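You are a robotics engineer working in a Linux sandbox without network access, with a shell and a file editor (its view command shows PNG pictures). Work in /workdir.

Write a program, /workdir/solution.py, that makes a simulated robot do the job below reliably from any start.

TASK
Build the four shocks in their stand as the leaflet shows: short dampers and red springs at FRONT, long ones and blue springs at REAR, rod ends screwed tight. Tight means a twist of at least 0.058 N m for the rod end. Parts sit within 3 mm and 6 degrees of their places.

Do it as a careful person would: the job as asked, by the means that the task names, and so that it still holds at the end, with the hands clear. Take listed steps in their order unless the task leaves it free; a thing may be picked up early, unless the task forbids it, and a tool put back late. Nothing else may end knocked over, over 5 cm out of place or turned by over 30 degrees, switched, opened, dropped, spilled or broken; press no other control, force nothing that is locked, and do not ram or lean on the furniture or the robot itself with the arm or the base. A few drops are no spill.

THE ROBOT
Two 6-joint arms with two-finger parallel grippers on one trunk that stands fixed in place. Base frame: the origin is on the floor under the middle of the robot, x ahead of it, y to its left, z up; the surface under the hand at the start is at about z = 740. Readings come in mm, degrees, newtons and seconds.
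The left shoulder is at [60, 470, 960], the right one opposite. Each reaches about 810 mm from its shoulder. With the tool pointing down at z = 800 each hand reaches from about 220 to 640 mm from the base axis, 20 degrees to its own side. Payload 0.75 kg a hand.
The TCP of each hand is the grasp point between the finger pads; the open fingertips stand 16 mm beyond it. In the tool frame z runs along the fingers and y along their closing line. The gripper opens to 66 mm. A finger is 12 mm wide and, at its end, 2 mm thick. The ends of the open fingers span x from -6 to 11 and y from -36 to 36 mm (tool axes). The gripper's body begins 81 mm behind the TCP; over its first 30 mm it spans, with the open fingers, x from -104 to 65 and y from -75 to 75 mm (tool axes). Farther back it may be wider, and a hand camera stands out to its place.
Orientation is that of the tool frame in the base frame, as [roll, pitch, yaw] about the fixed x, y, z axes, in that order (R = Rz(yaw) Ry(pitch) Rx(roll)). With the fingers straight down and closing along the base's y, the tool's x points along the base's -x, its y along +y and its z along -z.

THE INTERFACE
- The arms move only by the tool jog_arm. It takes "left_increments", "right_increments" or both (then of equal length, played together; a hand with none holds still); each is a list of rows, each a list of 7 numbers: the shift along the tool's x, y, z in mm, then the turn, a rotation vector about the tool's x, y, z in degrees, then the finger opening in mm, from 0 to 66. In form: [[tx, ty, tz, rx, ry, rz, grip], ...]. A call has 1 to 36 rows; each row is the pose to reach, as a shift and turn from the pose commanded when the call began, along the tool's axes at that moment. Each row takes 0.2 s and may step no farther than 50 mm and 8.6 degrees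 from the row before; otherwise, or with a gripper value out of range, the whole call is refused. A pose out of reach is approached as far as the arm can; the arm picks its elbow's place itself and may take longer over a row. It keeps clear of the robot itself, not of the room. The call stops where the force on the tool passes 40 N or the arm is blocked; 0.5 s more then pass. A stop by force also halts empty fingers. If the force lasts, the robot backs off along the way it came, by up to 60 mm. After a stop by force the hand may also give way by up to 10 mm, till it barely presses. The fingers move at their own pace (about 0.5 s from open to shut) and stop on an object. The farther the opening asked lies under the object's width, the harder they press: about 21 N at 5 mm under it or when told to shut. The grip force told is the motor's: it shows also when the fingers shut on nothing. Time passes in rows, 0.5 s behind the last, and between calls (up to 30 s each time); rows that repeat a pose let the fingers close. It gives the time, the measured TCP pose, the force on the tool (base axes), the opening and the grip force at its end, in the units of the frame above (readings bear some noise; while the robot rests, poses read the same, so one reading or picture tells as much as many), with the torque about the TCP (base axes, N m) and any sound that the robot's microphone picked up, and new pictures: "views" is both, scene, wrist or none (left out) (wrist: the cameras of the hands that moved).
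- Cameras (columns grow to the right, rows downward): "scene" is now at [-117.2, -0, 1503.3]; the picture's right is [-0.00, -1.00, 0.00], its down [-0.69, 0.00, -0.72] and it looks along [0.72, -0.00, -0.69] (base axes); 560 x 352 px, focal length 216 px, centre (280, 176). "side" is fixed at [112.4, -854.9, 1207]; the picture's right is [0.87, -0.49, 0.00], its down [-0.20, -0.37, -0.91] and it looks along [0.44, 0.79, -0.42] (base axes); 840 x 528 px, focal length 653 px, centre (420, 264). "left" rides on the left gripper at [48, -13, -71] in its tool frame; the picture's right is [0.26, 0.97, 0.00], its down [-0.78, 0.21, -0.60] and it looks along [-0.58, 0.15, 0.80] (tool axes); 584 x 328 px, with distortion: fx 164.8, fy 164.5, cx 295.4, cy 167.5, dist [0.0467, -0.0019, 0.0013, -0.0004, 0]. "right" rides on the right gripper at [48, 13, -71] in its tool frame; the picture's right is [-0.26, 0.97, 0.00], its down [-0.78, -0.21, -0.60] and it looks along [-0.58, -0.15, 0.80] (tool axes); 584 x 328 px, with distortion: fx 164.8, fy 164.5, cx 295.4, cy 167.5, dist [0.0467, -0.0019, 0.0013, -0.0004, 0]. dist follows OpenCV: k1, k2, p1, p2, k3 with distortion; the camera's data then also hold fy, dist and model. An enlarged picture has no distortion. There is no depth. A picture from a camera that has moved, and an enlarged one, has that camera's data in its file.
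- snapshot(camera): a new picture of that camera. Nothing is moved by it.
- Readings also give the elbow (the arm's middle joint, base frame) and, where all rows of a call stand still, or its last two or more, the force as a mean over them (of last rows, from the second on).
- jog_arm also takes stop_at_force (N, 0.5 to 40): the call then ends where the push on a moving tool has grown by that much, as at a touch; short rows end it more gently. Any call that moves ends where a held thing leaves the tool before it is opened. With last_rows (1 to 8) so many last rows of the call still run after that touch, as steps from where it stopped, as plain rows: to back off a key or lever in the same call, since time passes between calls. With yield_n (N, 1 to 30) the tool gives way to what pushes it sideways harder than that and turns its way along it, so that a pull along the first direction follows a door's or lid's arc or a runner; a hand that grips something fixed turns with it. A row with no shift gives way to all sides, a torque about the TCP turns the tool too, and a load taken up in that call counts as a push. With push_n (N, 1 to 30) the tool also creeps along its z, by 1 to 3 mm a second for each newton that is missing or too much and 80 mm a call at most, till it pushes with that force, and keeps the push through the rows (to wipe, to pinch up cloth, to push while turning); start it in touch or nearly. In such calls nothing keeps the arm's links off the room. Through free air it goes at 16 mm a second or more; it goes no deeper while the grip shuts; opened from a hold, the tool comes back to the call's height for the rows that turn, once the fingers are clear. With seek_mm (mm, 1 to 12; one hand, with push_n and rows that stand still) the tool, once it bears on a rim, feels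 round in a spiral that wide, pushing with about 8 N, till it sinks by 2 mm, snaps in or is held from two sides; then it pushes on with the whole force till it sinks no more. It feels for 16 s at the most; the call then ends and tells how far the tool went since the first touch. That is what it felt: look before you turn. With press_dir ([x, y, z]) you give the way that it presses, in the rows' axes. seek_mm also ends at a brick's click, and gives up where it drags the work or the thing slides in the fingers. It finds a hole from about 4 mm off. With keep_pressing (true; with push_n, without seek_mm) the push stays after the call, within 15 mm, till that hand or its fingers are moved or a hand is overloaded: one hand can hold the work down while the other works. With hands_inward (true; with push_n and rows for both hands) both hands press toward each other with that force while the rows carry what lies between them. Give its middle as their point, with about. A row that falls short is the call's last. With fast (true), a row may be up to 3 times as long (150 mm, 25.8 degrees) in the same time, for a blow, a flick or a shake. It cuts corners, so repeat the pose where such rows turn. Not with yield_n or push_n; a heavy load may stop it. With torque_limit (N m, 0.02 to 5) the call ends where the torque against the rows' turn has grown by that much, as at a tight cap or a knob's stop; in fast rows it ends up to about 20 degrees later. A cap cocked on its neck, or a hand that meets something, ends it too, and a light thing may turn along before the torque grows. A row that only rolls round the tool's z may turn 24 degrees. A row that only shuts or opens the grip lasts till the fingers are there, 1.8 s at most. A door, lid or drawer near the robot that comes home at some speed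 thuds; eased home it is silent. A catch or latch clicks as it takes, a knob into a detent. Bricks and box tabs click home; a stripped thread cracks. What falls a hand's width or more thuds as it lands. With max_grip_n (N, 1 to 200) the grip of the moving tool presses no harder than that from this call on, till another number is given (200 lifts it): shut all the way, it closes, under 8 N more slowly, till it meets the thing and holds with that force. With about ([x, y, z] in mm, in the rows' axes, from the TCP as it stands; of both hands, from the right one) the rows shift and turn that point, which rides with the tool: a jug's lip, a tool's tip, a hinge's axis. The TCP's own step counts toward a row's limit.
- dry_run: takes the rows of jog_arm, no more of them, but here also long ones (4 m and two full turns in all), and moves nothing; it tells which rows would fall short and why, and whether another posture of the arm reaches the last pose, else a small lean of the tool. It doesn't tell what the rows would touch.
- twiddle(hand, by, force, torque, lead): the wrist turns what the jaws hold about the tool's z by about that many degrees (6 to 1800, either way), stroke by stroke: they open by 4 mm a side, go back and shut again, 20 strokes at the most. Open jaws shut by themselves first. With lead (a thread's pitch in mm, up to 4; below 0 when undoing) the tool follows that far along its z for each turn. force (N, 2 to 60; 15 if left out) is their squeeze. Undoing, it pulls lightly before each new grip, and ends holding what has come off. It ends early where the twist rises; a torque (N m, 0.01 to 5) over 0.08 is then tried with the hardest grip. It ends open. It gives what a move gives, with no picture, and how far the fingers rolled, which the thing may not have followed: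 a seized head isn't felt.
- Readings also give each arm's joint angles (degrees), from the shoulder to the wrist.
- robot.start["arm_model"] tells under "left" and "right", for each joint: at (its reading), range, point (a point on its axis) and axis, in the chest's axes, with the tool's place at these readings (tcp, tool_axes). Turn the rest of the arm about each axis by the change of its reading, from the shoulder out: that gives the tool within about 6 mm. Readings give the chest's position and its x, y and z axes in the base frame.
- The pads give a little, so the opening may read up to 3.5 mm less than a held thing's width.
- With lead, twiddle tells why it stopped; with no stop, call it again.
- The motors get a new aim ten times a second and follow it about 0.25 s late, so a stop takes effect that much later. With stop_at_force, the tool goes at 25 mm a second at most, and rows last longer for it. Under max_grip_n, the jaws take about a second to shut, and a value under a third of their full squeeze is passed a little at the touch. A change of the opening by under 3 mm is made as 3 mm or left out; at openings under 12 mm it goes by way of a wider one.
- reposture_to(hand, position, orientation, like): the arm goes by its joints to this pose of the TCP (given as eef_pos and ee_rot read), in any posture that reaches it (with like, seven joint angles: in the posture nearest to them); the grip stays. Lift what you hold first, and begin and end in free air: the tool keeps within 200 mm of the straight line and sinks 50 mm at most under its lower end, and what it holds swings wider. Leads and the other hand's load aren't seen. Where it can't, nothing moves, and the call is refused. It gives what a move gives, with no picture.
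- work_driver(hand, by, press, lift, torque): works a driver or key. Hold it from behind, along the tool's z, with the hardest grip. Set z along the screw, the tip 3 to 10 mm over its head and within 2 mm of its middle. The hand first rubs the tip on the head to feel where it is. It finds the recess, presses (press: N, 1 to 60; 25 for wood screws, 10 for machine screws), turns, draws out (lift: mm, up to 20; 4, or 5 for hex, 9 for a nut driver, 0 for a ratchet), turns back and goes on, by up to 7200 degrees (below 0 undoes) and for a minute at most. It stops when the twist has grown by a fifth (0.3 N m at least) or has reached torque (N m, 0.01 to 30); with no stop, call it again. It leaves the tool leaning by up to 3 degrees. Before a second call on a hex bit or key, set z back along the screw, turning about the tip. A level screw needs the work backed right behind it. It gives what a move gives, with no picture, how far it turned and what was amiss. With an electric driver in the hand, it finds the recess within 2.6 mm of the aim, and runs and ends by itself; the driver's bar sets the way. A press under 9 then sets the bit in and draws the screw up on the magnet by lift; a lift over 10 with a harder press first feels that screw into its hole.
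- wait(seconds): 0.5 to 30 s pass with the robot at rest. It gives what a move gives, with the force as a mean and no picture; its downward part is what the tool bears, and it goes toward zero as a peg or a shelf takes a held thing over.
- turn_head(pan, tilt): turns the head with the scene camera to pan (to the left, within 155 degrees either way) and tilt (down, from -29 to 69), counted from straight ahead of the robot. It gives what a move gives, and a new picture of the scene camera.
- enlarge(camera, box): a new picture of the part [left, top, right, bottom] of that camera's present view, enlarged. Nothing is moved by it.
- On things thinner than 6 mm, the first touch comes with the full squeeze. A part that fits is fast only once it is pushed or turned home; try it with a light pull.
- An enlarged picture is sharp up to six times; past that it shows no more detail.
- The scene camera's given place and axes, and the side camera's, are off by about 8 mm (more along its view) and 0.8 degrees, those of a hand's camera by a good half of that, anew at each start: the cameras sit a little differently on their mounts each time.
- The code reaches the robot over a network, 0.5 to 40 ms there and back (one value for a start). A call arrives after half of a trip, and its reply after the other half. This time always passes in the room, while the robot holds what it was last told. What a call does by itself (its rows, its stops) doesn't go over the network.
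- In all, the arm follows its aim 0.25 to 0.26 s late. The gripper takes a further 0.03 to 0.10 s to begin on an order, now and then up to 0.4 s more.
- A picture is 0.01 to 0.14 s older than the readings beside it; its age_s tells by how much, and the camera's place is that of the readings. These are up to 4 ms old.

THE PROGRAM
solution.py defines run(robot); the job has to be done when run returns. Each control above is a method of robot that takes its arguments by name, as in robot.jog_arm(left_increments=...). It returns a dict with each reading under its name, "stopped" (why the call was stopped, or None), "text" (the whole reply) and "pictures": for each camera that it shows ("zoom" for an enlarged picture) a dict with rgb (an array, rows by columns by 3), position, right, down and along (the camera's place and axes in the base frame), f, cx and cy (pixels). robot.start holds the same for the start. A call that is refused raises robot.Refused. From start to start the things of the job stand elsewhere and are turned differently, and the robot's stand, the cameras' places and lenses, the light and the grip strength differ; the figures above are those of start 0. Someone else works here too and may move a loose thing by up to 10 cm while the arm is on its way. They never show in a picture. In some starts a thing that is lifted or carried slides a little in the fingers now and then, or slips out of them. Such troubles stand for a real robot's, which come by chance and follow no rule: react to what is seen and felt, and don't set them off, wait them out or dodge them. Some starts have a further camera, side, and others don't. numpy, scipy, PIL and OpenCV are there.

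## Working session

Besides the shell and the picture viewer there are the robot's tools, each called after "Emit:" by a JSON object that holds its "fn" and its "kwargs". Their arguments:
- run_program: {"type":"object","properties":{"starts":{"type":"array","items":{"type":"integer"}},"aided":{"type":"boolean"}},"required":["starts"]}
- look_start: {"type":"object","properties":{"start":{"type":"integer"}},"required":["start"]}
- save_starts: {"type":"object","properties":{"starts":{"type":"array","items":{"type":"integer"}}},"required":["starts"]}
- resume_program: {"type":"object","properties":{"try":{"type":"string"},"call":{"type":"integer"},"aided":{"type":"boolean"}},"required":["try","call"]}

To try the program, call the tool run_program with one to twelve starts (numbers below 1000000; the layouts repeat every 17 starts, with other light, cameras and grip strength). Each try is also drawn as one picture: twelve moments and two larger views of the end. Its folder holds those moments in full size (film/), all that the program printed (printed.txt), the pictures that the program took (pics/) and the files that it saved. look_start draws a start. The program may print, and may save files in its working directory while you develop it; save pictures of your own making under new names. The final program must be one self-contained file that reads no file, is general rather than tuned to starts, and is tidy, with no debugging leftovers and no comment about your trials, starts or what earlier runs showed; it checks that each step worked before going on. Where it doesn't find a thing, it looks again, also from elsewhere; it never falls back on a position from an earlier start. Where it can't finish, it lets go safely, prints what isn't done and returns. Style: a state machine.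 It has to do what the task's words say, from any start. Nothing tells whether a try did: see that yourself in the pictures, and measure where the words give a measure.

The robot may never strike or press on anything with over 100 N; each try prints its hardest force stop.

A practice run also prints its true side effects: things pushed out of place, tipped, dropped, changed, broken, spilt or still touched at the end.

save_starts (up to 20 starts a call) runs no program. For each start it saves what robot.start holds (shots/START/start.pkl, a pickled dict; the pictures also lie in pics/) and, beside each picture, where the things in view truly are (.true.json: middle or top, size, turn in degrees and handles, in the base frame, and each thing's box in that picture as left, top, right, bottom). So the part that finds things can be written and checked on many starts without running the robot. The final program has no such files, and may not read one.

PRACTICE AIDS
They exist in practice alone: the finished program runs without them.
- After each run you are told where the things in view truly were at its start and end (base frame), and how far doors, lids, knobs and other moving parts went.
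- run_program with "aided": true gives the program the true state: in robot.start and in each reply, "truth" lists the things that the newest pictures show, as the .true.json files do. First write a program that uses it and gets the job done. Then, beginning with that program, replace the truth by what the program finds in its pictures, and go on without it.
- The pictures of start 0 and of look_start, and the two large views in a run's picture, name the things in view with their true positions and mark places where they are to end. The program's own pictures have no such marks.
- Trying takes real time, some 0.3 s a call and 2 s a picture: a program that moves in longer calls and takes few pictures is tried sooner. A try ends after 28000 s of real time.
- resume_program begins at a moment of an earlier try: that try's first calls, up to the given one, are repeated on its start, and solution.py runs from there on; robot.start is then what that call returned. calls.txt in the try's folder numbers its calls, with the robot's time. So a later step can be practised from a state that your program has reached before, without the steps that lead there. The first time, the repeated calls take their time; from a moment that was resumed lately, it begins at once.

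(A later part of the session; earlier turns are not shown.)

```bash
cd /workdir && cat src/g_job.py
```

```text
# ---------------------------------------------------------------- the job

# Hand poses as x, distance to the hand's own side, z, azimuth and lean.
CALIBRATION_POSES = [(330, 330, 200, 20, 0), (330, 330, 185, -60, 0), (330, 330, 185, 100, 0), (300, 80, 185, 55, 0),
                     (400, 50, 185, 50, 35), (380, 150, 185, 85, 30), (400, 300, 185, -15, 30), (430, 420, 185, 10, 25),
                     (400, 420, 185, 10, -20), (520, 100, 185, 40, 20)]
LOOKOUTS = np.array([(190, 280, 430, 8, 26), (270, 170, 380, 5, 8), (400, 430, 370, 45, 25), (300, 250, 380, 0, -20),
                     (440, 150, 330, 15, 22)])
LOOKOUT_SHIFT = np.array([(20, 60, -20, -15, -13), (90, -10, -20, 10, 8), (60, 20, -20, 20, -5), (30, -50, -10, 10, 0),
                          (40, 60, -10, -10, 0)])
TIGHT, TWIST_SCATTER = 0.058, 0.015    # N m
PITCH, THREAD_TRAVEL = 0.7, 4.29
MOST_HOPS, MOST_TROUBLES = 90, 20


def station_pose(arm, station):
    x, y, z, facing, lean = station
    return np.array([x, -arm.mirror * y, z], float), attitude(arm.mirror * facing, lean)


class Thread:
    """A rod end's way down its rod: the turn that is sure to be left (slack, in degrees) and the twist that it meets.

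    The wrist's friction and binding show as twist too, so strokes well before the end give the readings' zero, and a twist
    counts only where it lasts.
    """

    def __init__(self, slack=360 * THREAD_TRAVEL / PITCH):
        self.slack, self.idle, self.twists = slack, [], []

    def feel(self, arm, turned):
        self.slack -= turned
        R, by_rim = arm.pose()[1], arm.gap > 10.5
        if self.slack > 130:
            self.idle.append((azimuth(R), by_rim, arm.twist()))
            return
        azimuths, grips, readings = np.reshape(self.idle, (-1, 3)).T
        weights = np.exp(-(wrap(azimuths - azimuth(R)) / 12) ** 2) * np.where(grips == by_rim, 1, 0.1)
        self.twists.append((arm.twist(3) - weights @ readings / (weights.sum() + 0.5)) / cos(leaning(R)))

    def tight(self, arm):
        """Whether the twist has been met; a grip by the rim gives way before it can pass that by much."""
        if self.slack > 0:
            return len(self.twists) > 4 and np.median(self.twists[-5:]) > TIGHT + 6 * TWIST_SCATTER
        recent = self.twists[-10:]
        held = max((np.median(recent[k:k + 3]) for k in range(len(recent) - 2)), default=0.0)
        return held > TIGHT + TWIST_SCATTER * (1 if arm.gap > 10.5 and self.slack < -35 else 2)


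class Job:
    """The state machine: each state is a method that returns the next state."""

    def __init__(self, robot):
        self.robot, self.bench = robot, Bench()
        self.arms = [Arm(robot, "right"), Arm(robot, "left")]
        self.sketches, self.failed = [], []
        self.hop, self.askew = None, [False] * len(SLOT_PLACES)
        self.hops = self.troubles = self.lost = self.searches = 0
        self.threads = [Thread() for _ in SLOT_PLACES]

    def run(self, state):
        while state:
            try:
                state = state()
            except (Trouble, self.robot.Refused, ValueError) as trouble:
                note("TROUBLE", state.__name__, trouble)
                print(f"Trouble in {state.__name__}: {trouble}.")
                self.troubles += 1
                state = self.recover if self.troubles < MOST_TROUBLES + 5 else self.give_up if state != self.give_up else None
        self.report()

    # --- getting about

    def other(self, arm):
        return self.arms[arm is self.arms[0]]

    def ceiling(self):
        return 168.0 if self.bench.stand is None else self.bench.obstacles().ceiling()

    def planner(self):
        return Planner(self.arms, self.bench, self.failed, 2.0 * self.searches)

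    def travel(self, arm, p, R, grip=None):
        """Goes up, over everything, and ends at this pose or straight over it."""
        ceiling = self.ceiling()
        arm.rise(ceiling)
        near(arm.berth(self.other(arm), arm.over(p, R, ceiling), R))
        arm.swing(arm.over(p, R, ceiling), R, ceiling, Obstacles([], self.bench.leaflet), grip)

    def go_to(self, arm, station, grip=None):
        p, R = station_pose(arm, station)
        if norm(arm.pose()[0] - p) > 20:
            self.travel(arm, p, R, grip)

    def park(self, arm):
        self.go_to(arm, LOOKOUTS[0], 0)

    def park_both(self):
        """Parks the arms, first the one whose way keeps farther from the other."""
        for arm in sorted(self.arms, key=lambda arm: -arm.berth(self.other(arm), *station_pose(arm, LOOKOUTS[0]))):
            self.park(arm)

    def watch(self, arm, point):
        """Sends the other hand to where its camera sees the point from the side; returns the hands that see it."""
        watcher, obstacles = self.other(arm), self.bench.obstacles()
        distance, facing = (a.ravel() for a in np.meshgrid([150.0, 200.0, 260.0], SPINS))
        R = attitude(facing, 35)
        p = np.r_[point[:2], max(self.ceiling() + 18, 175)] - distance[:, None] * heading(facing)
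        cost = posture_cost(watcher, p, R) + ((np.abs(wrap(facing - azimuth(arm.pose()[1]))) - 90) / 15) ** 2 + distance / 30
        busy = cKDTree(arm.body(arm.q))
        for k in np.flatnonzero(cost < NEVER):
            hand, camera = gripper_points(66) @ R[k].T + p[k], p[k] + R[k] @ watcher.camera_seat[0]
            ray = point + 8 * Z + np.arange(28, norm(camera - point), 6)[:, None] * unit(camera - point)
            room = busy.query(np.r_[hand, watcher.links(watcher.joints(p[k], R[k]))])[0].min()
            cost[k] += NEVER * (room < 70 or obstacles.clearance(hand) < 10)
            cost[k] += 20 * ramp(room, 110, 70) + 30 * ramp(obstacles.clearance(ray), 8, 0)
        for k in np.argsort(cost)[:min((cost < NEVER).sum(), 16)]:
            if watcher.berth(arm, p[k], R[k]) > 55:
                note("watch", facing[k], distance[k], cost[k], cost[k] - cost.min())
                self.travel(watcher, p[k], R[k], 66)
                return [arm, watcher]
        return [arm]

    # --- measuring

    def close_up(self, arm, points, margin, *shown):
        """An enlarged view of these points, with the parts that may confuse it hidden."""
        view = arm.zoom(arm.look(), points, margin)
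        p, R = self.other(arm).pose()
        outlines = [finger @ R.T + p for finger in finger_points(self.other(arm).gap)]
        outlines += [piece for part in self.bench.loose + self.bench.mounted() if part not in shown for piece in part.hull()]
        return view.masked([piece for piece in outlines if view.inside(view.project(piece)).any()])

    def sight(self, arm, part):
        """Measures a resting part from close by."""
        view = self.close_up(arm, part.ends(), 24, part)
        middle, before = part.at(part.middle), part.R
        twins = {seen: copy.copy(part) for seen in [view] + [view.shaded()] * (part.shape.colour == "black")}
        score, share, twin = max(((*self.bench.refine([seen], twin, 12.0), twin) for seen, twin in twins.items()),
                                 key=lambda find: find[0] + 2 * find[1])
        same_looks = twin.R @ rot_z(np.arange(0, 360, 1 if part.round else 180))
        part.p, part.R = twin.p, max(same_looks, key=lambda R: np.sum(R * before))
        note("sight", score, share, part.at(part.middle) - middle, rotvec(part.R @ before.T))
        keep("sight", view, part.detail(), part.p, part.R)
        return score > 0.5 and share > 0.45

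    def gauge(self, eyes, entry):
        """Measures how the part sits in the hand, against the stand or cup that it is to meet at entry."""
        arm, part, slot = self.hop.arm, self.hop.part, self.hop.slot
        shock = [] if slot is None else self.bench.shocks[slot]
        guide = [] if slot is None else {"damper": STAND, "rod end": [CUP_EDGES]}.get(part.kind, [])
        guide_p, guide_R = (shock[-1].p, shock[-1].R) if shock else self.bench.stand
        p, R = arm.pose()
        points = [entry, p + R @ part.seat[0], p + R @ PAD]
        if guide:
            points.append(guide_p + (np.sign(SLOT_PLACES[slot]) * 50 * guide_R[:, 1] if guide == STAND else 4 * Z))
        views = [self.close_up(eye, points, 14, *shock) for eye in eyes]
        p, R = arm.pose()
        part.p, part.R = p + R @ part.seat[0], R @ part.seat[1]
        for view in views if guide else []:
            ray = unit(guide_p - view.p)
            across = unit(np.cross(Z, ray))
            frame = np.array([across, np.cross(ray, across), ray]).T
            doubt = [2, 2, 0.3, 0.01, 0.01, 0.01]
            seen, _, share = fit([view.masked(part.hull(), 2)], guide, guide_p, guide_R, doubt, frame=frame)
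            view.p = view.p - (seen - guide_p) * (share > 0.3)
            note(" guide", share, (seen - guide_p) @ frame)
            keep("guide", view, guide[-1], guide_p, guide_R)
        if guide == STAND:
            views = [view.masked([piece @ guide_R.T + guide_p for piece in STAND[2].pieces], 0.3) for view in views]
        shape, pads = part.detail(held=True), p + R @ PAD
        cants = [-12, 0, 12] if part.kind == "rod end" else [0]
        turns = [rot(R @ [cant, pivoted, 0]) for pivoted in range(-24, 25, 6) for cant in cants]
        slides = [-14, 0, 14, 28] if part.kind == "damper" and arm.gap < 5 else [0]
        poses = [(pads + turn @ (part.at(slide) - pads), turn @ part.R) for turn in turns for slide in slides]
        shifts, doubt = spread(8, 1.0, (R[:, 0], R[:, 2])), [3, 3, 3, 5, 5, 0.1 if part.round else 8]
        yaws = [-20, -7, 7, 20] if part.kind == "damper" else [0]
        found_p, found_R, _, share = locate(views, shape, poses, shifts, doubt, part.waist, yaws)
        note("gauge", _, share, found_p - part.p, rotvec(found_R @ part.R.T))
        for view in views: keep("held", view, shape, found_p, found_R)
        if share < 0.5:
            raise Trouble(f"the {part} does not show between the fingers")
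        part.p, part.R, part.seat = found_p, found_R, (R.T @ (found_p - p), R.T @ found_R)

    def hooked(self):
        """Whether the held rod end has taken to its thread: lifted a little, it then brings the shock along."""
        arm, shock = self.hop.arm, self.bench.shocks[self.hop.slot]
        cup, (p, R) = shock[-1], arm.pose()
        arm.move(p + 9 * Z, R, step=3.0, free=False)
        view = self.close_up(arm, [cup.p, cup.at(cup.height + 9)], 16, *shock)
        shifts = np.concatenate([spread(3, 1.0) + z * Z for z in range(-1, 11)])
        seen, _, _, share = locate([view], cup.detail(), [(cup.p, cup.R)], shifts, [2, 2, 3, 3, 3, 0.1], cup.middle)
        note("hooked", share, seen - cup.p, arm.pose()[0] - p)
        keep("hooked", view, cup.detail(), seen, cup.R)
        arm.move(p, R, step=3.0, free=False)
        return share > 0.4 and seen[2] > cup.p[2] + 2.5

    # --- states

    def calibrate(self):
        """Fits each arm's model to where its camera finds itself over the mat's grid."""
        for arm in self.arms:
            arm.anchor(arm.joints(np.array([300, -arm.mirror * 330, 280.0]), attitude(0, 0)))
        for arm in self.arms:
            arm.calibration[12:15] = self.arms[0].calibration[12:15]
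            for station in CALIBRATION_POSES:
                self.travel(arm, *station_pose(arm, station))
                view = arm.look(9.0 if not arm.sightings else 4.5 if len(arm.sightings) < 3 else 3.0)
                if view.errors is not None:
                    arm.sightings.append((arm.q, view.p, view.R, view.errors))
                    self.sketches.append(view)
                    arm.calibrate()
            note("calibrated", len(arm.sightings), arm.calibration[:6], arm.calibration[12:15])
            if len(arm.sightings) < len(CALIBRATION_POSES) / 2:
                raise Trouble(f"the mat's grid does not show to the {arm.side} camera")
            self.park(arm)
        self.bench.deck = [Slab(np.mean([arm.calibration[12:15] for arm in self.arms], 0), 0, (190, 620), 96)]
        return self.search

    def survey(self):
        """Checks that the parts are still where they were."""
        self.park_both()
        changed = self.bench.lacking() > self.lost or self.bench.gone([arm.look() for arm in self.arms])
        return self.search if changed else self.choose

    def search(self):
        """Looks from more and more places, other ones at each repeat, for the parts that are not accounted for."""
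        bench, views = self.bench, []
        for lookout, least in zip(LOOKOUTS + self.searches * LOOKOUT_SHIFT, (0.8, 0.7, 0.55, 0.55, 0.48)):
            for arm in self.arms:
                self.go_to(arm, lookout, 0)
            views += [arm.panorama() for arm in self.arms]
            if bench.stand is None:
                bench.find_stand(views)
                if bench.stand is None:
                    continue
                bench.find_table(views + self.sketches)
                self.sketches = []
            bench.find_boards(views)
            note("gone", [str(part) for part in bench.gone(views)])
            bench.forget(bench.gone(views))
            bench.find_mounted(views)
            while bench.lacking() and bench.find_parts(views, least):
                pass
            if not bench.lacking():
                break
        note("search", len(views), [(str(part), count) for part, count in bench.missing()])
        shot(self, views)
        self.lost = bench.lacking()
        self.park_both()
        return self.choose

    def choose(self):
        """Takes up the leaflet's steps in their order."""
        bench = self.bench
        checkpoint(self)
        self.hops += 1
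        if all(bench.tight) or self.hops > MOST_HOPS or self.troubles > MOST_TROUBLES:
            return self.finish
        slack = [slot for slot, shock in enumerate(bench.shocks) if len(shock) == len(KINDS) and not bench.tight[slot]]
        if slack:
            self.hop = self.planner().turning(slack[0])
            note("HOP turn", self.hops, describe(self.hop))
            return self.inspect
        self.hop = bench.stand and self.planner().next_hop(KINDS[min(map(len, bench.shocks))])
        if self.hop:
            note("HOP", self.hops, describe(self.hop))
            self.searches = 0
            return self.pick
        self.searches += 1
        bench.forget_loose()
        return self.search if self.searches < 3 else self.finish

    def pick(self):
        """Goes over the part, measures it and comes down to it."""
        hop, bench = self.hop, self.bench
        arm, part, waist, opening = hop.arm, hop.part, hop.waist(), hop.opening()
        (p, R), access, expected = hop.grasp_pose(), self.planner().access(hop), part.R
        hover = (np.concatenate(part.hull())[:, 2].max() - part.at(waist)[2] + 24) * Z
        steeply = part.upright() and part.height > 50 and leaning(R) > 30
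        self.park(self.other(arm))
        if steeply:
            steep = attitude(azimuth(R), 25)
            self.travel(arm, p + arm.lengths[2] * (steep - R)[:, 2] * [1, 1, 0], steep, opening)
< truncated lines 287-289 >
... arm.move(p + hover, R)
        if not self.sight(arm, part):
            bench.forget_loose()
            raise Trouble(f"the {part} is not where it was")
        (planned_p, planned_R), (p, R) = (p, R), hop.grasp_pose()
        if norm(p - planned_p) > 8 or norm(rotvec(part.R @ expected.T)) > 14:
            self.failed.append((part.at(part.middle), planned_R))
            return self.choose
        if self.planner().access(hop) > access + 5:
            return self.choose
        if steeply:
            self.travel(arm, p, R)
            arm.look()
        arm.settle(p + 0.6 * hover, R, 2.0, 2)
        error = arm.settle(p, R, 0.9, 4)
        note("reach", error)
        if error > 3.5:
            bench.forget_loose()
            raise Trouble(f"something is in the way of the {part}")
        return self.push if isinstance(hop, Nudge) else self.grip

    def push(self):
        """Pushes the part out into the open; the search then finds how it has come to lie."""
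        arm, way, (p, R) = self.hop.arm, self.hop.way(), self.hop.grasp_pose()
        self.bench.loose.remove(self.hop.part)
        arm.move(p + (NUDGE + 4) * way, R, step=4.0, free=False)
        arm.move(p + (NUDGE - 2) * way + 3 * Z, R, free=False)
        arm.rise(self.ceiling())
        return self.survey

    def grip(self):
        """Shuts the fingers on the part and checks by their gap that they have it."""
        hop, bench = self.hop, self.bench
        arm, part, waist, (p, R) = hop.arm, hop.part, hop.waist(), hop.arm.pose()
        gap, by_faces = arm.squeeze(0), abs(hop.grasp[0, 1]) > 0.7
        gaps = [part.gaps]
        if part.kind == "rod end":
            gaps = [(5.5, 14.6), (21, 25.5)] if hop.pinch else [(5.5, 10.5) if by_faces else (11, 14.6)]
        for _ in range(2):
            if part.kind == "rod end" and 13.1 < gap < 15.5:    # wedged across the corners of its rim
                note("wedged", gap)
                arm.squeeze(gap + 5)
                gap = arm.squeeze(0)
        note("grip", gap)
        bench.loose.remove(part)
        if not any(low < gap < high for low, high in gaps):
            arm.squeeze(hop.opening())
            raise Trouble(f"the fingers did not close on the {part}")
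        arm.held, part.seat = part, ((part.at(waist) - p) @ R * [1, 0, 1] - waist * hop.grasp[2], hop.grasp.T)
        return self.carry

    def carry(self):
        """Takes the part over its goal; a rod end is held lightly, as a hard grip on its round rim can shoot it out."""
        arm, part, goal = self.hop.arm, self.hop.part, self.hop.goal
        R, axis = goal.R @ self.hop.grasp, part.seat[1][:, 2]
        arm.limit_grip(LIGHT_GRIP if part.kind == "rod end" else FULL_GRIP)
        self.travel(arm, goal.p - R @ part.seat[0], R)
        arm.limit_grip(FULL_GRIP)
        note("carried", arm.gap)
        if arm.gap < EMPTY:
            raise Trouble(f"the {part} has left the fingers")
        if part.kind == "damper" and arm.gap < 5 and dot(PAD - part.seat[0], axis) < part.neck:    # it hangs by its rod now
            part.seat = PAD - (part.height - 5) * axis, part.seat[1]
            return self.carry
        return self.place if goal.upright() and not self.hop.pinch else self.lay_down

    def lay_down(self):
        """Lays the part on the mat; the search then finds how it has come to lie."""
        arm, part, goal = self.hop.arm, self.hop.part, self.hop.goal
        waist = self.hop.waist()
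        R, point = goal.R @ self.hop.grasp, part.seat[0] + waist * part.seat[1][:, 2]
        depth = arm.lower(point, goal.at(waist), R, 1.0)
        note("laid", depth)
        self.let_go(arm, self.hop.opening())
        return self.survey

    def place(self):
        """Lowers the part upright onto the mat, into its slot, or onto its shock."""
        arm, part, goal, slot = self.hop.arm, self.hop.part, self.hop.goal, self.hop.slot
        # Height over the goal at which the part meets what takes it, and the least and most that it has to go on from there.
        height, least, most = (0.0, -2.0, 1.5) if slot is None else {
            "damper": (TAB, 12.0, 15.7), "spring": (part.neck - 34, part.neck - 39, part.neck - 36),
            "cup": (20.0, 10.5, 12.0), "rod end": (6.2, 0.5, 4.5)}[part.kind]
        entry, eyes, lead = goal.p + height * Z, None, 0.0
        hover = (44 if part.kind == "spring" and slot is not None else 18) * Z
        R = goal.R @ self.hop.grasp
        for _ in range(6):
            arm.move(entry + hover - R @ part.seat[0], R)
            eyes = eyes or self.watch(arm, entry)
            for _ in range(2):
                self.gauge(eyes, entry)
                R = turn_between(part.R[:, 2], Z) @ arm.pose()[1]
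                if part.kind == "damper":
                    R = rot_z(wrap(azimuth(goal.R) - azimuth(R @ part.seat[1]), 180)) @ R
                else:
                    R = min(rot_z(np.array([0.0, -8, 8, -16, 16])) @ R,
                            key=lambda R: posture_cost(arm, entry + hover - R @ part.seat[0], R) >= NEVER)
                if norm(rotvec(R @ arm.pose()[1].T)) < 7:
                    break
                arm.move(entry + hover - R @ part.seat[0], R)
            if posture_cost(arm, goal.p - R @ part.seat[0], R) >= NEVER:
                raise Trouble(f"the {part} has slid too far in the fingers")
            depth = arm.lower(part.seat[0], entry, R, min(most, 21), lead)
            lead -= 0.6 * np.clip(dot(arm.spot(part.seat[0]) - entry, heading(arm.q[0])), -5, 3)
            if part.kind == "damper" and 0.8 < depth < least:
                depth = arm.coax(part.seat[0], entry, R, most)
            if most > 21 and depth > 19:
                arm.move(entry - most * Z - R @ part.seat[0], R, free=False)
                depth = (entry - arm.spot(part.seat[0]))[2]
            note("depth", depth, traced())
            for eye in eyes[1:]: keep("down", eye.zoom(eye.look(1.01), [entry, entry + 15 * Z], 15))
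            if slot is not None and part.kind == "rod end":
                if least < depth < most or self.hooked():
                    return self.start_thread
            elif depth > least:
                return self.release
        raise Trouble(f"the {part} does not go home")

    def let_go(self, arm, opening):
        """Opens as wide as there is room for, which frees a fingertip that has caught between coils, and lifts the hand."""
        arm.relax()
        (p, R), obstacles, openings = arm.pose(), self.bench.obstacles(arm.held), opening + np.array([0, 4, 8, 12])
        room = np.array([obstacles.room(p[None], R[None], gap, min(arm.held.floor(), STAND_TOP))[0] for gap in openings])
        arm.squeeze(openings[room >= min(room[0], 2.0)].max())
        note("open", arm.gap)
        arm.held = None
        arm.rise(self.ceiling())

    def release(self):
        """Opens the fingers and measures how the part has come to stand."""
        bench, (arm, part, _, goal, slot) = self.bench, self.hop[1:6]
        part.p, part.R = goal.p, goal.R
        bench.loose.append(part)
        self.let_go(arm, part.opening)
        shock = [] if slot is None else bench.shocks[slot]
        views = [self.close_up(eye, part.ends(), 16, part, *shock) for eye in self.arms if norm(eye.pose()[0] - part.p) < 350]
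        shifts = np.concatenate([spread(3, 1.0) + z * Z for z in range(-2, 12)])
        doubt = [2, 2, 3, 3, 3, 20 if part.kind == "rod end" else 0.1]
        p, R, score, share = locate(views, part.detail(), [(part.p, part.R)], shifts, doubt, part.middle)
        offset = p + part.middle * R[:, 2] - part.at(part.middle)
        note("check", score, share, offset, rotvec(R @ part.R.T))
        for view in views: keep("check", view, part.detail(), p, R)
        if score < 0.35 or share < 0.4:
            bench.loose.remove(part)
        elif slot is None:
            part.p = part.p + offset * [1, 1, 0]
        elif offset[2] > 2.0:
            part.p = part.p + offset
        elif slot in bench.wanting(part):
            bench.loose.remove(part)
            shock.append(part)
        return self.survey

    def start_thread(self):
        """Gives the rod end its first turn, in the grip that brought it."""
        arm, part, grasp, goal, slot = self.hop[1:6]
        arm.relax()
        self.park(self.other(arm))
        eye, pad = goal.at(part.waist + THREAD_TRAVEL), part.seat[0] + part.waist * part.seat[1][:, 2]
        R = arm.pose()[1]
        arm.glide(arm.cone(eye - 5 * Z, pad, R, wrap(azimuth(goal.R @ grasp) - azimuth(R)) - STROKE), dwell=1, free=False)
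        self.threads[slot] = Thread(Thread().slack - wrap(azimuth(R) - azimuth(arm.pose()[1])))
        offset = arm.spot(pad) - eye
        note("first", offset, arm.gap)
        if offset[2] < -2.7 and not self.hooked():
            raise Trouble("the rod end has slipped off the rod")
        part.p, part.R = goal.p + THREAD_TRAVEL * Z, rot_z(azimuth(arm.pose()[1]))
        self.bench.shocks[slot].append(part)
        arm.squeeze(part.opening)
        arm.held = None
        return self.screw

    def screw(self):
        """Turns the rod end stroke by stroke, the hand swinging round the rod, till it is tight."""
        arm, part, grasp, goal, slot = self.hop[1:6]
        thread, last, lean = self.threads[slot], azimuth(goal.R @ grasp) - STROKE, leaning(goal.R @ grasp)
        now = last - 15 + (azimuth(part.R) - last + 15) % 90
        self.park(self.other(arm))
        for stroke in range(48):
            eye, start = part.at(part.waist), now + 92 if now < last + 6 else now + 2
            R = attitude(start, lean)
            if norm(arm.spot(PAD) - eye) > 15:
                self.travel(arm, eye - R @ PAD, R, part.opening)
                arm.move(eye + 20 * Z - R @ PAD, R)
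            else:
                arm.glide(arm.cone(eye, PAD, attitude(now, lean), start - now), dwell=2)
            error = arm.settle(eye - R @ PAD, R, 1.8, 3)
            if arm.squeeze(0) < 4:
                raise Trouble("the rod end is not between the fingers")
            gap = arm.gap
            now, height = start - 2, max(part.p[2] - goal.p[2], 0.0)
            path = arm.cone(goal.at(part.waist + height - 4), PAD, R, last - start)
            for facing in arm.turn(path, 1 if thread.slack < 800 else len(path)):
                thread.feel(arm, wrap(now - facing))
                now -= wrap(now - facing)
                if thread.tight(arm):
                    break
            self.bench.tight[slot] = thread.tight(arm)
            stroked(arm, start, now, error, gap, self.bench.tight[slot])
            part.p = goal.at(height - PITCH * (start - 2 - now) / 360)
            arm.squeeze(part.opening)
            if self.bench.tight[slot]:
                break
        note("screwed", stroke, thread.slack, " ".join("%d" % round(100 * t) for t in thread.twists), strokes())
        arm.relax()
        return self.inspect

    def inspect(self):
        """Measures the rod end on its rod: it has to be down on its cup, to have met the twist there, and to stand upright."""
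        bench, (arm, part, grasp, goal, slot) = self.bench, self.hop[1:6]
        R = rot_z(-STROKE / 2) @ goal.R @ grasp
        self.travel(arm, goal.at(part.waist) - R @ PAD, R, 40)
        eyes, foot, spins = self.watch(arm, goal.p), bench.slot(slot), part.rests()[0][1]
        points = [goal.p - 12 * Z, goal.at(part.height + THREAD_TRAVEL)]
        offset = None
        for margin, reach in ((12, 2.0), (12, 2.0), (32, 5.0)):
            self.robot.wait(seconds=8.0 if offset is not None else 2.0)
            views = [self.close_up(eye, points, margin, *bench.shocks[slot]) for eye in eyes]
            shifts = np.concatenate([spread(reach, 0.3 * reach + 0.4) + z * Z for z in range(-1, 8)])
            tilts = rot(spread(12.1 * (reach > 2), 4.0))
            poses = [(foot + tilt @ (goal.p - foot), tilt @ spin) for tilt in tilts for spin in spins]
            p, R, score, share = locate(views, part.shape, poses, shifts, [2, 2, 3, 2, 2, 15], 12)
            offset = p + 12 * R[:, 2] - goal.at(12)
            note("seated", score, share, offset, angle(R[:, 2], Z))
            for view in views: keep("seated", view, part.shape, p, R)
            if score > 0.75 and share > 0.6 and norm(offset[:2]) < 2:
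                break
        if score < 0.45:
            bench.forget([part])
            return self.survey
        part.p, part.R = goal.p + offset, rot_z(azimuth(R))
        cup = bench.shocks[slot][-2]
        views = [view.masked(part.moved(p, R).hull()) for view in views]
        poses = [(p - cup.height * R[:, 2], R)]
        cup_p, cup_R, score, _ = locate(views, CUP_EDGES, poses, spread(7, 1.0), [2, 2, 1, 3, 3, 0.1], cup.middle)
        note("cupoff", score, norm((cup.moved(cup_p, cup_R).at(cup.height) - p)[:2]))
        self.askew[slot] = score > 0.6 and norm((cup.moved(cup_p, cup_R).at(cup.height) - p)[:2]) > 3
        bench.tight[slot] &= offset[2] < 1.1 and norm(offset) < 3
        self.threads[slot] = Thread(min(self.threads[slot].slack - STROKE, 360 * (offset[2] + 0.3) / PITCH))
        self.troubles += 2 * (not bench.tight[slot])
        return self.survey if bench.tight[slot] or self.troubles > MOST_TROUBLES else self.screw

    def recover(self):
        """Frees the hands after trouble: what they still hold goes back onto the mat."""
        if self.hop:
            place = self.hop.goal if self.hop.arm.held else self.hop.part
            self.failed.append((place.at(place.middle), place.R @ self.hop.grasp))
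        for arm in self.arms:
            if not arm.held or arm.gap < EMPTY:
                arm.held = None
                arm.squeeze(max(arm.grip, arm.gap + 12 * (arm.gap < 30)))
            arm.limit_grip(FULL_GRIP)
            arm.regain()
        for arm in self.arms:
            if arm.held:
                self.park(self.other(arm))
                self.hop = self.planner().put_away(arm)
                note("HOP away", describe(self.hop))
                return self.carry
        return self.survey if self.bench.deck else self.calibrate

    def give_up(self):
        """Lets down what the hands still hold where it is, and lifts them clear."""
        for arm in self.arms:
            if arm.held:
                arm.touch_down()
                arm.held = None
                arm.squeeze(arm.gap + 12)
            arm.rise(self.ceiling())
        return None

    def finish(self):
        self.park_both()
        return None

    def report(self):
        for index, shock in enumerate(self.bench.shocks):
            lacking = KINDS[len(shock):] or ["tightening"] * (not self.bench.tight[index])
            if lacking:
                print(f"Not done: shock {index + 1} from the front lacks its {', '.join(lacking)}.")
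            if self.askew[index]:
                print(f"Not done: the cup of shock {index + 1} from the front is jammed off its seat.")


def run(robot):
    job = Job(robot)
    job.run(job.calibrate)
```

```bash
cd /workdir && cat src/d_parts.py && cat dev/hooks.py && cat final.py && cat dev/head.txt
```

```text
# ---------------------------------------------------------------- the parts and the gripper

def ring(radius, z, count=32):
    a = np.arange(count) * 360.0 / count
    return stack(radius * cos(a), radius * sin(a), z)


def lathe(*profile):
    """Corner points of a convex turned piece with these (radius, height) steps."""
    return np.concatenate([ring(radius, z) for radius, z in profile])


def eye(z, *profile):
    """A turned piece on edge at that height, with its bore along x."""
    return lathe(*profile)[:, ::-1] + z * Z


def patch(half_x, half_y, y):
    return np.array([[sx * half_x, y + sy * half_y, 0.0] for sx in (-1, 1) for sy in (-1, 1)])


def block(xs, ys, zs, step):
    """Points over the surface of a box."""
    axes = [np.linspace(low, high, int((high - low) / step) + 2) for low, high in (xs, ys, zs)]
    points = np.stack(np.meshgrid(*axes), -1).reshape(-1, 3)
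    return points[((points == points.min(0)) | (points == points.max(0))).any(1)]


PAD = np.array([2.7, 0.0, 11.0])    # middle of the fingertips' pads in the tool frame
FINGER = np.array([[-68, -30, 26, 5, 31], [-40, -27, 26, 4, 29], [-20, -18, 18, 3, 19],
                   [0, -9, 12, 1, 9], [16, -2, 8, 0, 2]], float)    # z, x from, x to, y from, y to
HAND = [((-40, 30), (-76, 76), (-108, -68)), ((-45, 28), (-32, 32), (-240, -108)),
        ((-117, -55), (-28, 28), (-152, -92)), ((36, 62), (-24, 24), (-90, -71))]
HAND_POINTS = np.concatenate([block(*box, step=24) for box in HAND])


def finger_points(gap, zs=(16, 12, 7, 1, -6, -14, -22, -31, -40, -54, -68)):
    x0, x1, y0, y1 = (np.interp(zs, FINGER[:, 0], column) for column in FINGER.T[1:])
    finger = np.concatenate([stack(x, y + gap / 2, zs) for x in (x0, (x0 + x1) / 2, x1) for y in (y0, y1)])
    return finger, finger * [1, -1, 1]


def gripper_points(gap):
    return np.concatenate([*finger_points(gap), HAND_POINTS])


def beyond(*excess):
    """Signed distance from a box, given how far a point lies outside it along each axis."""
    excess = stack(*excess)
    return norm(np.maximum(excess, 0)) + np.minimum(excess.max(-1), 0)


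def gripper_distance(points, gap):
    """How far these points, given in the tool's frame, are from the hand."""
    x, y, z = points[..., 0], np.abs(points[..., 1]), points[..., 2]
    x0, x1, y0, y1 = (np.interp(z, FINGER[:, 0], column) for column in FINGER.T[1:])
    boxes = [((x0, x1), (y0 + gap / 2, y1 + gap / 2), FINGER[[0, -1], 0])] + HAND
    return np.min([beyond(*(np.maximum(low - v, v - high) for v, (low, high) in zip((x, y, z), box))) for box in boxes], 0)


class Shape:
    """Convex pieces of one colour (None: known by edges alone), and covers that may hide some of their outline.

    On a creased shape the pieces are listed from the top down, and each also shows against those behind it.
    """

    def __init__(self, colour, pieces, covers=(), solid=True, creased=False):
        self.colour, self.pieces, self.covers = colour, list(pieces), list(covers)
        self.solid, self.creased, self.roughness = solid, creased, 0.06 if solid else 0.3


def damper_shape(neck, tab=False):
    pieces = [lathe((9.75, 35), (9.75, neck - 8.5), (6.7, neck - 6.2)), lathe((6.7, neck - 6.2), (5.8, neck))]
    if tab:
        pieces.append(np.array([[x * sx, y * sy, z] for x, y, z in ((3.1, 3.4, 0), (3.1, 6, 3.8), (3.1, 6, 14.7))
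                                for sx in (-1, 1) for sy in (-1, 1)]))
    return Shape("black", pieces, [lathe((11.5, 14.7), (11.5, 24.5)), lathe((13, 28), (13, 35))])


CUP = Shape("white", [lathe((12.5, 7.9), (7.05, 14)), lathe((12.5, 3.8), (12.5, 7.9))], creased=True)
CUP_EDGES = Shape(None, [ring(2.3, 14), ring(7.05, 14), *CUP.pieces, lathe((8.75, -0.1), (10, 3.8)), ring(8.75, -0.1)],
                  creased=True)
STAND_TOP, RACK_TOP, BOARD_TOP = 25.5, 22.0, 13.8
SLOT_PLACES = 56.0 * np.array([1.5, 0.5, -0.5, -1.5])    # along the stand, from FRONT to REAR
STAND = [Shape("red", [patch(19, 12, 56)]), Shape("blue", [patch(19, 12, -56)]),
         Shape("black", [patch(3.9, 6.4, y) for y in SLOT_PLACES])]
ROD_END = Shape("black", [lathe((5.1, 0), (5.5, 0.4), (5.5, 9.7), (3.7, 13)),
                          eye(18, (6.1, -3.7), (7, -2.9), (7, 2.9), (6.1, 3.7))])
KINDS = ["damper", "spring", "cup", "rod end"]    # in the leaflet's order
TAB = 14.7


class Part:
    """A part with its foot at p and its axis along R's z; an eye's bore runs along R's x."""

    def __init__(self, kind, long=False, p=np.zeros(3), R=np.eye(3)):
        self.kind, self.p, self.R = kind, np.array(p, float), R
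        self.round = kind in ("spring", "cup")
        self.long = long and kind in ("damper", "spring")
        self.extra = extra = 16.0 * self.long
        self.neck = neck = 73.0 + 12 * self.long
        # Outline as (radius, top) steps; height of its coloured middle; height, gap and opening of its grip.
        self.steps, self.middle, self.waist, self.gaps, self.opening = {
            "damper": ([(6.5, TAB), (13, 35), (9.75, neck), (2, 108 + extra)], 14 + neck / 2, neck - 19, (16.5, 20), 30),
            "spring": ([(12.5, 58 + extra)], 29 + extra / 2, 44 + extra, (21.5, 25.5), 36),
            "cup": ([(12.5, 9), (9.5, 14)], 9, 9.2, (21.5, 25.5), 36),
            "rod end": ([(5.5, 11), (7, 25)], 9, 18.5, (6, 14.2), 26)}[kind]
        self.height, self.radius = self.steps[-1][1], max(self.steps)[0]
        self.shape = {"damper": damper_shape(neck), "cup": CUP, "rod end": ROD_END,
                      "spring": Shape("blue" if long else "red", [lathe((11.9, 0.3), (11.9, 57.7 + extra))], solid=False)}[kind]
        self.seat = None

    def __str__(self):
        return {"damper": ("short ", "long "), "spring": ("red ", "blue ")}.get(self.kind, [""])[self.long] + self.kind

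    def detail(self, held=False):
        """The shape by which the part is measured; a standing damper's tab is hidden in its slot."""
        if self.kind == "damper" and (held or not self.upright()):
            return damper_shape(self.neck, tab=True)
        return CUP_EDGES if self.kind == "cup" else self.shape

    def moved(self, p, R):
        part = copy.copy(self)
        part.p, part.R = np.array(p, float), R
        return part

    def hull(self):
        """Sets of points round the part as it stands, one for each step of its outline."""
        bottoms = [0] + [top for _, top in self.steps]
        return [lathe((radius, bottom), (radius, top)) @ self.R.T + self.p for (radius, top), bottom in zip(self.steps, bottoms)]

    def in_hand(self):
        return np.concatenate(self.moved(*self.seat).hull())

    def at(self, height):
        return self.p + height * self.R[:, 2]

    def ends(self):
        """The ends of the stretch by which the part is recognised."""
        return [self.at(35 * (self.kind == "damper" and self.upright())), self.at(min(self.height, self.neck))]

    def upright(self):
        return self.R[2, 2] > 0.9

    def beads(self):
        """The part as a row of balls: x, y, z and radius."""
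        heights = np.linspace(4, self.height - 4, int(self.height / 8) + 1)
        return np.array([[*self.at(h), next(radius for radius, top in self.steps if top >= h)] for h in heights])

    def posts(self):
        """The part as upright posts: rows of x, y, radius and top."""
        if self.upright():
            return [[*self.at(top)[:2], radius, self.at(top)[2]] for radius, top in self.steps]
        return [[x, y, radius, z + radius] for x, y, z, radius in self.beads()]

    def distance(self, other):
        a, b = self.beads()[:, None], other.beads()
        return (norm(a[..., :3] - b[..., :3]) - a[..., 3] - b[..., 3]).min()

    def rests(self):
        """The ways in which the part may rest, the usual one first: its middle's height over the floor, and attitudes."""
        def turned(tilt, period=360, roll=0):
            return rot_z(np.arange(0, period, 15.0)) @ rot_y(tilt) @ rot_z(roll)

        upright = np.eye(3)[None]
        return {"damper": [(self.middle - TAB, upright), (11.3, turned(95))],
                "spring": [(self.middle, upright), (12.5, turned(90))],
                "cup": [(self.middle, upright), (12.6, turned(45)), (12.5, turned(90)), (8.5, turned(130)),
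                        (5.0, rot_y(180)[None])],
                "rod end": [(self.middle, turned(0, 180)), (5.1, turned(95)), (6.2, turned(85, roll=90))]}[self.kind]

    def resting(self, point, R, height=None):
        """The part with that attitude and with its middle, or that height of its axis, at the point."""
        return self.moved(point - (self.middle if height is None else height) * R[:, 2], R)

    def floor(self):
        pieces = [piece @ self.R.T + self.p for piece in ROD_END.pieces] if self.kind == "rod end" else self.hull()
        return max(np.concatenate(pieces)[:, 2].min(), 0.0)


class Slab:
    """A block on the mat; with a slope it leans back along its own x."""

    def __init__(self, middle, yaw, half, top, slope=0.0):
        self.middle, self.yaw, self.half, self.top, self.slope = middle * [1, 1, 0], yaw, half, top, slope

    def aside(self, points):
        u, v, z = np.moveaxis((points - self.middle) @ rot_z(self.yaw), -1, 0)
        return np.maximum(np.abs(u - self.slope * z) - self.half[0], np.abs(v) - self.half[1])

    def pegs(self):
        along = heading(self.yaw + 90)
        return [self.middle + y * along + (self.top + 6) * Z for y in (-63, -21, 21, 63) if self.top == BOARD_TOP]

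    def corners(self):
        return np.concatenate([patch(*self.half, 0) + z * Z for z in (0, self.top)]) @ rot_z(self.yaw).T + self.middle


class Obstacles:
    """Everything on the mat as upright posts, slabs and the tops of pegs; higher is always clearer."""

    ROOM, PEG = 12.0, 2.2
    TILES = stack(np.arange(5.0, 1000, 10)[:, None], np.arange(-795.0, 800, 10), 0)

    def __init__(self, posts, slabs, pegs=()):
        self.posts, self.slabs, self.pegs = np.array(posts, float).reshape(-1, 4), slabs, np.reshape(pegs, (-1, 3))
        self.tops = np.full(self.TILES.shape[:2], -np.inf)
        self.balls = [np.zeros((0, 4))]
        for x, y, radius, top in self.posts:
            self.balls += [stack(x, y, np.arange(top - radius, max(top - 48, 0), -6.0), radius),
                           np.c_[ring(radius, top, int(radius / 1.5)) + [x, y, 0], np.zeros(int(radius / 1.5))]]
            low, high = (self.tile(np.array([x, y]) + sign * (radius + self.ROOM)) for sign in (-1, 1))
            area = self.tops[low[0]:high[0] + 1, low[1]:high[1] + 1]
            np.maximum(area, top, out=area)
        self.balls = np.concatenate(self.balls)
        for slab in slabs:
            self.tops = np.maximum(self.tops, np.where(slab.aside(self.TILES) < self.ROOM + 7, slab.top, -np.inf))

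    def tile(self, xy):
        return np.clip((xy + [0, 800]) // 10, 0, np.array(self.tops.shape) - 1).astype(int)

    def ceiling(self):
        return self.posts[:, 3].max(initial=131.0) + 14

    def clearance(self, points, floor=0.0):
        """The least distance, up to ROOM, from each set of points to an obstacle that rises above the floor."""
        tile = self.tile(points[..., :2])
        close = points[..., 2] < self.tops[tile[..., 0], tile[..., 1]] + self.ROOM
        near, least = points[close], np.full(close.shape, self.ROOM)
        room = np.full(len(near), self.ROOM)
        for x, y, radius, top in self.posts:
            some = np.flatnonzero((np.abs(near[:, 0] - x) < radius + self.ROOM) & (np.abs(near[:, 1] - y) < radius + self.ROOM))
            room[some] = np.minimum(room[some], beyond(norm(near[some, :2] - [x, y]) - radius, near[some, 2] - top))
        for slab in self.slabs:
            if slab.top > floor + 3:
                room = np.minimum(room, beyond(slab.aside(near), near[:, 2] - slab.top))
        least[close] = room
        return least.min(-1)

    def room(self, p, R, gap, floor=0.0):
        """The clearance of the hand at each pose; thin posts are also checked against its solid shape."""
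        balls = self.balls[norm(self.balls[:, :2] - p[:, :2].mean(0)) < 220 + norm(np.ptp(p, axis=0))]
        local = (balls[:, :3] - p[:, None]) @ R
        close = (np.abs(local[..., 1]) < 95) & (np.abs(local[..., 0] + 24) < 115) & (local[..., 2] < 35)
        least = np.full(close.shape, self.ROOM)
        least[close] = gripper_distance(local[close], gap) - np.broadcast_to(balls[:, 3], close.shape)[close]
        return np.minimum(least.min(-1, initial=self.ROOM), self.clearance(gripper_points(gap) @ R.mT + p[:, None], floor))

    def peg_room(self, p, R, gap):
        """The clearance of the pegs from the fingers and from the space that these sweep as they close."""
        local = (np.r_[self.pegs - 2 * Z, self.pegs - 5 * Z] - p[:, None]) @ R
        local[..., 1] = np.maximum(np.abs(local[..., 1]), gap / 2 + 1)
        return (gripper_distance(local, gap) - self.PEG).min(-1, initial=self.ROOM)


import pickle,time,os,sys,traceback,zlib
np.set_printoptions(precision=1,suppress=True,linewidth=200)
NOTES=[]; PICS={}; TRACE=[]; STROKES=[]; DEV={}
def _f(x):
    if isinstance(x,(float,np.floating)): return '%.2f'%x if abs(x)<1 else '%.1f'%x
    if isinstance(x,np.ndarray): return '('+','.join('%.1f'%v for v in x.ravel())+')'
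    return str(x)
def note(*a):
    NOTES.append(' '.join(map(_f,a))); open('notes.txt','a').write(NOTES[-1]+'\n')
def trace(x): TRACE.append(x)
def traced():
    t=[x for x in TRACE if x[2]<2.5][:1]+TRACE[-1:]; n=len(TRACE); TRACE.clear(); return '%d:'%n+''.join(map(_f,t))
def roll(A): return np.array(A.reply[A.side+'_wrist_torque'])@A.forward(A.q)[1][:,2]
TW=[]
def twisted(A,t):
    if len(t)>1: TW.append('['+'/'.join('%d'%round(100*x) for x in t)+']')
    elif DEV.get('lastn')!=DEV['robot'].n: TW.append('%d'%round(100*t[0]))
    DEV['lastn']=DEV['robot'].n
def stroked(A,start,now,error,gap,stopped): STROKES.append('%.0f>%.0f e%.1f g%.1f/%.1f t%s%s'%(start,now,error,gap,A.gap,','.join(TW),' MET' if stopped else '')); TW.clear()
def near(d):
    if d<75: note('NEAR',d,[x.name for x in traceback.extract_stack()[-6:-2]])
def strokes():
    t='\n   '+' | '.join(STROKES); STROKES.clear(); return t
def dump(v):
    return dict(v.__dict__,rgb=cv2.imencode('.jpg',np.clip(v.rgb,0,255).astype(np.uint8),[1,96,cv2.IMWRITE_JPEG_SAMPLING_FACTOR,cv2.IMWRITE_JPEG_SAMPLING_FACTOR_444])[1],blocked=cv2.imencode('.png',(v.blocked>127).astype(np.uint8))[1],maps={})
def keep(name,v,shape=None,p=None,R=None):
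    PICS['%d h%d %s'%(len(PICS),DEV['job'].hops,name)]=(dump(v),None if shape is None else outline(v,shape,p,R)[0]@R.T+p,(p,R))
def shot(job,views):
    for v in views: keep('pano',v)
    note('  parts',' '.join('%s%s(%d,%d,%d)'%(short(p),'' if p.upright() else '_',*p.at(p.height/2)) for p in job.bench.loose))
def short(p):
    c={'damper':'d','spring':'s','cup':'c','rod end':'e'}[p.kind]; return c.upper() if p.long else c
def describe(h):
    f=lambda R:'%d/%d'%(round(azimuth(R)),round(atan2(-R[2,0],-R[2,2])))
    return '%s%s(%d,%d) %s %s>%s%s c%.0f @%d'%(short(h.part),'' if h.part.upright() else '_',*h.part.at(h.part.waist)[:2],h.arm.side[0].upper()+'N'*isinstance(h,Nudge)+('P%d%+d'%(h.pinch,h.aside) if h.pinch else ''),f(h.part.R@h.grasp),f(h.goal.R@h.grasp),'#%d'%h.slot if h.slot is not None else '(%d,%d)'%tuple(h.goal.at(h.goal.waist)[:2])+'_'*(not h.goal.upright()),h.cost,DEV['robot'].n)
class Count:
    def __init__(s,robot,n=0): s.r=robot; s.n=n; s.start=robot.start; s.Refused=robot.Refused
    def __getattr__(s,k):
        f=getattr(s.__dict__['r'],k)
        def g(**a):
            s.n+=1; r=f(**a)
            if r.get('stopped'): note('STOPPED',s.n,str(r['stopped'])[:150],[x.name for x in traceback.extract_stack()[-7:-1]])
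            for l in r.get('text','').split('\n'):
                if l.lower().startswith(('sound','heard')) or 'sound' in l.split(':')[0]: note('SOUND',s.n,l[:100],[x.name for x in traceback.extract_stack()[-5:-1]])
            return r
        return g
def checkpoint(job):
    robot=DEV['robot']
    class Pk(pickle.Pickler):
        def persistent_id(s,o): return 'robot' if o is robot else o.__name__ if isinstance(o,type) and globals().get(o.__name__) is o and o.__module__==Count.__module__ else None
    for A in job.arms: A.reply={k:v for k,v in A.reply.items() if k!='pictures'}
    with open('ck%d.pkl'%(job.hops+1),'wb') as f: Pk(f).dump((robot.n,job))
def restore(path,robot):
    class Up(pickle.Unpickler):
        def persistent_load(s,k): return robot if k=='robot' else globals()[k]
    robot.n,obj=Up(open(path,'rb')).load()
    if not hasattr(obj,"askew"): obj.askew=[False]*4
    if not hasattr(obj,"threads"): obj.threads=[Thread() for _ in range(4)]
    for A in obj.arms: A.force=getattr(A,'force',200.0)
    return obj
RESUME=None; UNTIL=999
_choose=Job.choose
def _ch(self):
    if self.hops>=UNTIL: checkpoint(self); return self.finish
    return _choose(self)
_ch.__name__='choose'; Job.choose=_ch
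def run(robot):
    robot=DEV['robot']=Count(robot); t=time.time()
    try:
        job=DEV['job']=restore(RESUME,robot) if RESUME else Job(robot)
        job.run(job.choose if RESUME else job.calibrate)
    except Exception: note('CRASH',traceback.format_exc()[-700:])
    finally:
        pickle.dump((PICS,DEV.get('tw',[])),open('log.pkl','wb'))
        print('hops',DEV['job'].hops,'calls',robot.n,'%.0f s cpu %.0f mem %d'%(time.time()-t,time.process_time(),__import__('resource').getrusage(0).ru_maxrss/1024),[n[8:90] for n in NOTES if n.startswith('TROUBLE')][:6],[n[:110] for n in NOTES if n.startswith(('STOPPED','SOUND'))][:4],[n for n in NOTES if n.startswith('CRASH')])
"""Builds the tidy solution.py from src/ by leaving out the development hooks."""
import ast, glob, re, builtins
text = ''.join(open(f).read().strip('\n') + '\n\n\n' for f in sorted(glob.glob('/workdir/src/*.py'))).rstrip('\n') + '\n'
hook = re.compile(r'^\s*(for [^:]*(\[1:\])?: )?(note|keep|trace|twisted|stroked|near|shot|checkpoint)\(')
text = ''.join(line for line in text.splitlines(True) if not hook.match(line))
for a, b in [('            error = arm.settle(eye - R @ PAD, R, 1.8, 3)', '            arm.settle(eye - R @ PAD, R, 1.8, 3)'),
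             ('            gap = arm.gap\n            now, height', '            now, height'),
             ('for stroke in range(48)', 'for _ in range(48)'),
             ('middle, before = part.at(part.middle), part.R', 'before = part.R'),
             ('depth = arm.lower(point, goal.at(waist), R, 1.0)', 'arm.lower(point, goal.at(waist), R, 1.0)')]:
    assert text.count(a) == 1, a
    text = text.replace(a, b)
text = open('/workdir/dev/head.txt').read() + text
tree = ast.parse(text)
for f in ast.walk(tree):
    if isinstance(f, ast.FunctionDef):
        names = [n for n in ast.walk(f) if isinstance(n, ast.Name)]
        unused = {n.id for n in names if isinstance(n.ctx, ast.Store)} | {a.arg for a in f.args.args}
        unused -= {n.id for n in names if isinstance(n.ctx, ast.Load)} | {'_', 'self'}
        if unused: print('unused in', f.name, unused)
names = [n for n in ast.walk(tree) if isinstance(n, ast.Name)]
defined = {n.id for n in names if isinstance(n.ctx, ast.Store)} | set(dir(builtins))
for n in ast.walk(tree):
    if isinstance(n, (ast.FunctionDef, ast.ClassDef, ast.ExceptHandler)): defined.add(n.name)
    if isinstance(n, ast.arg): defined.add(n.arg)
    if isinstance(n, ast.alias): defined.add(n.asname or n.name)
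print('undefined', {n.id for n in names} - defined)
used = {n.id for n in names if isinstance(n.ctx, ast.Load)} | {n.attr for n in ast.walk(tree) if isinstance(n, ast.Attribute) and isinstance(n.ctx, ast.Load)}
print('never used', sorted(n for n in (defined - set(dir(builtins)) | {n.attr for n in ast.walk(tree) if isinstance(n, ast.Attribute)}) if n and n not in used))
print('lines', text.count('\n'), 'longest', max(map(len, text.split('\n'))), 'over 130:', sum(len(l) > 130 for l in text.split('\n')), 'over 120:', sum(len(l) > 120 for l in text.split('\n')))
open('/workdir/solution.py', 'w').write(text)
"""Builds the four shocks in their stand: dampers, springs, cups and rod ends, in the leaflet's order.

The hand cameras find themselves over the mat's grid, which calibrates the soft arms, and find the parts by fitting
their outlines. A planner picks the hand and grasp for each part; the state machine in Job carries that out, checks
each step by picture, finger gap, depth or twist, and takes stock anew after any trouble.
"""
```

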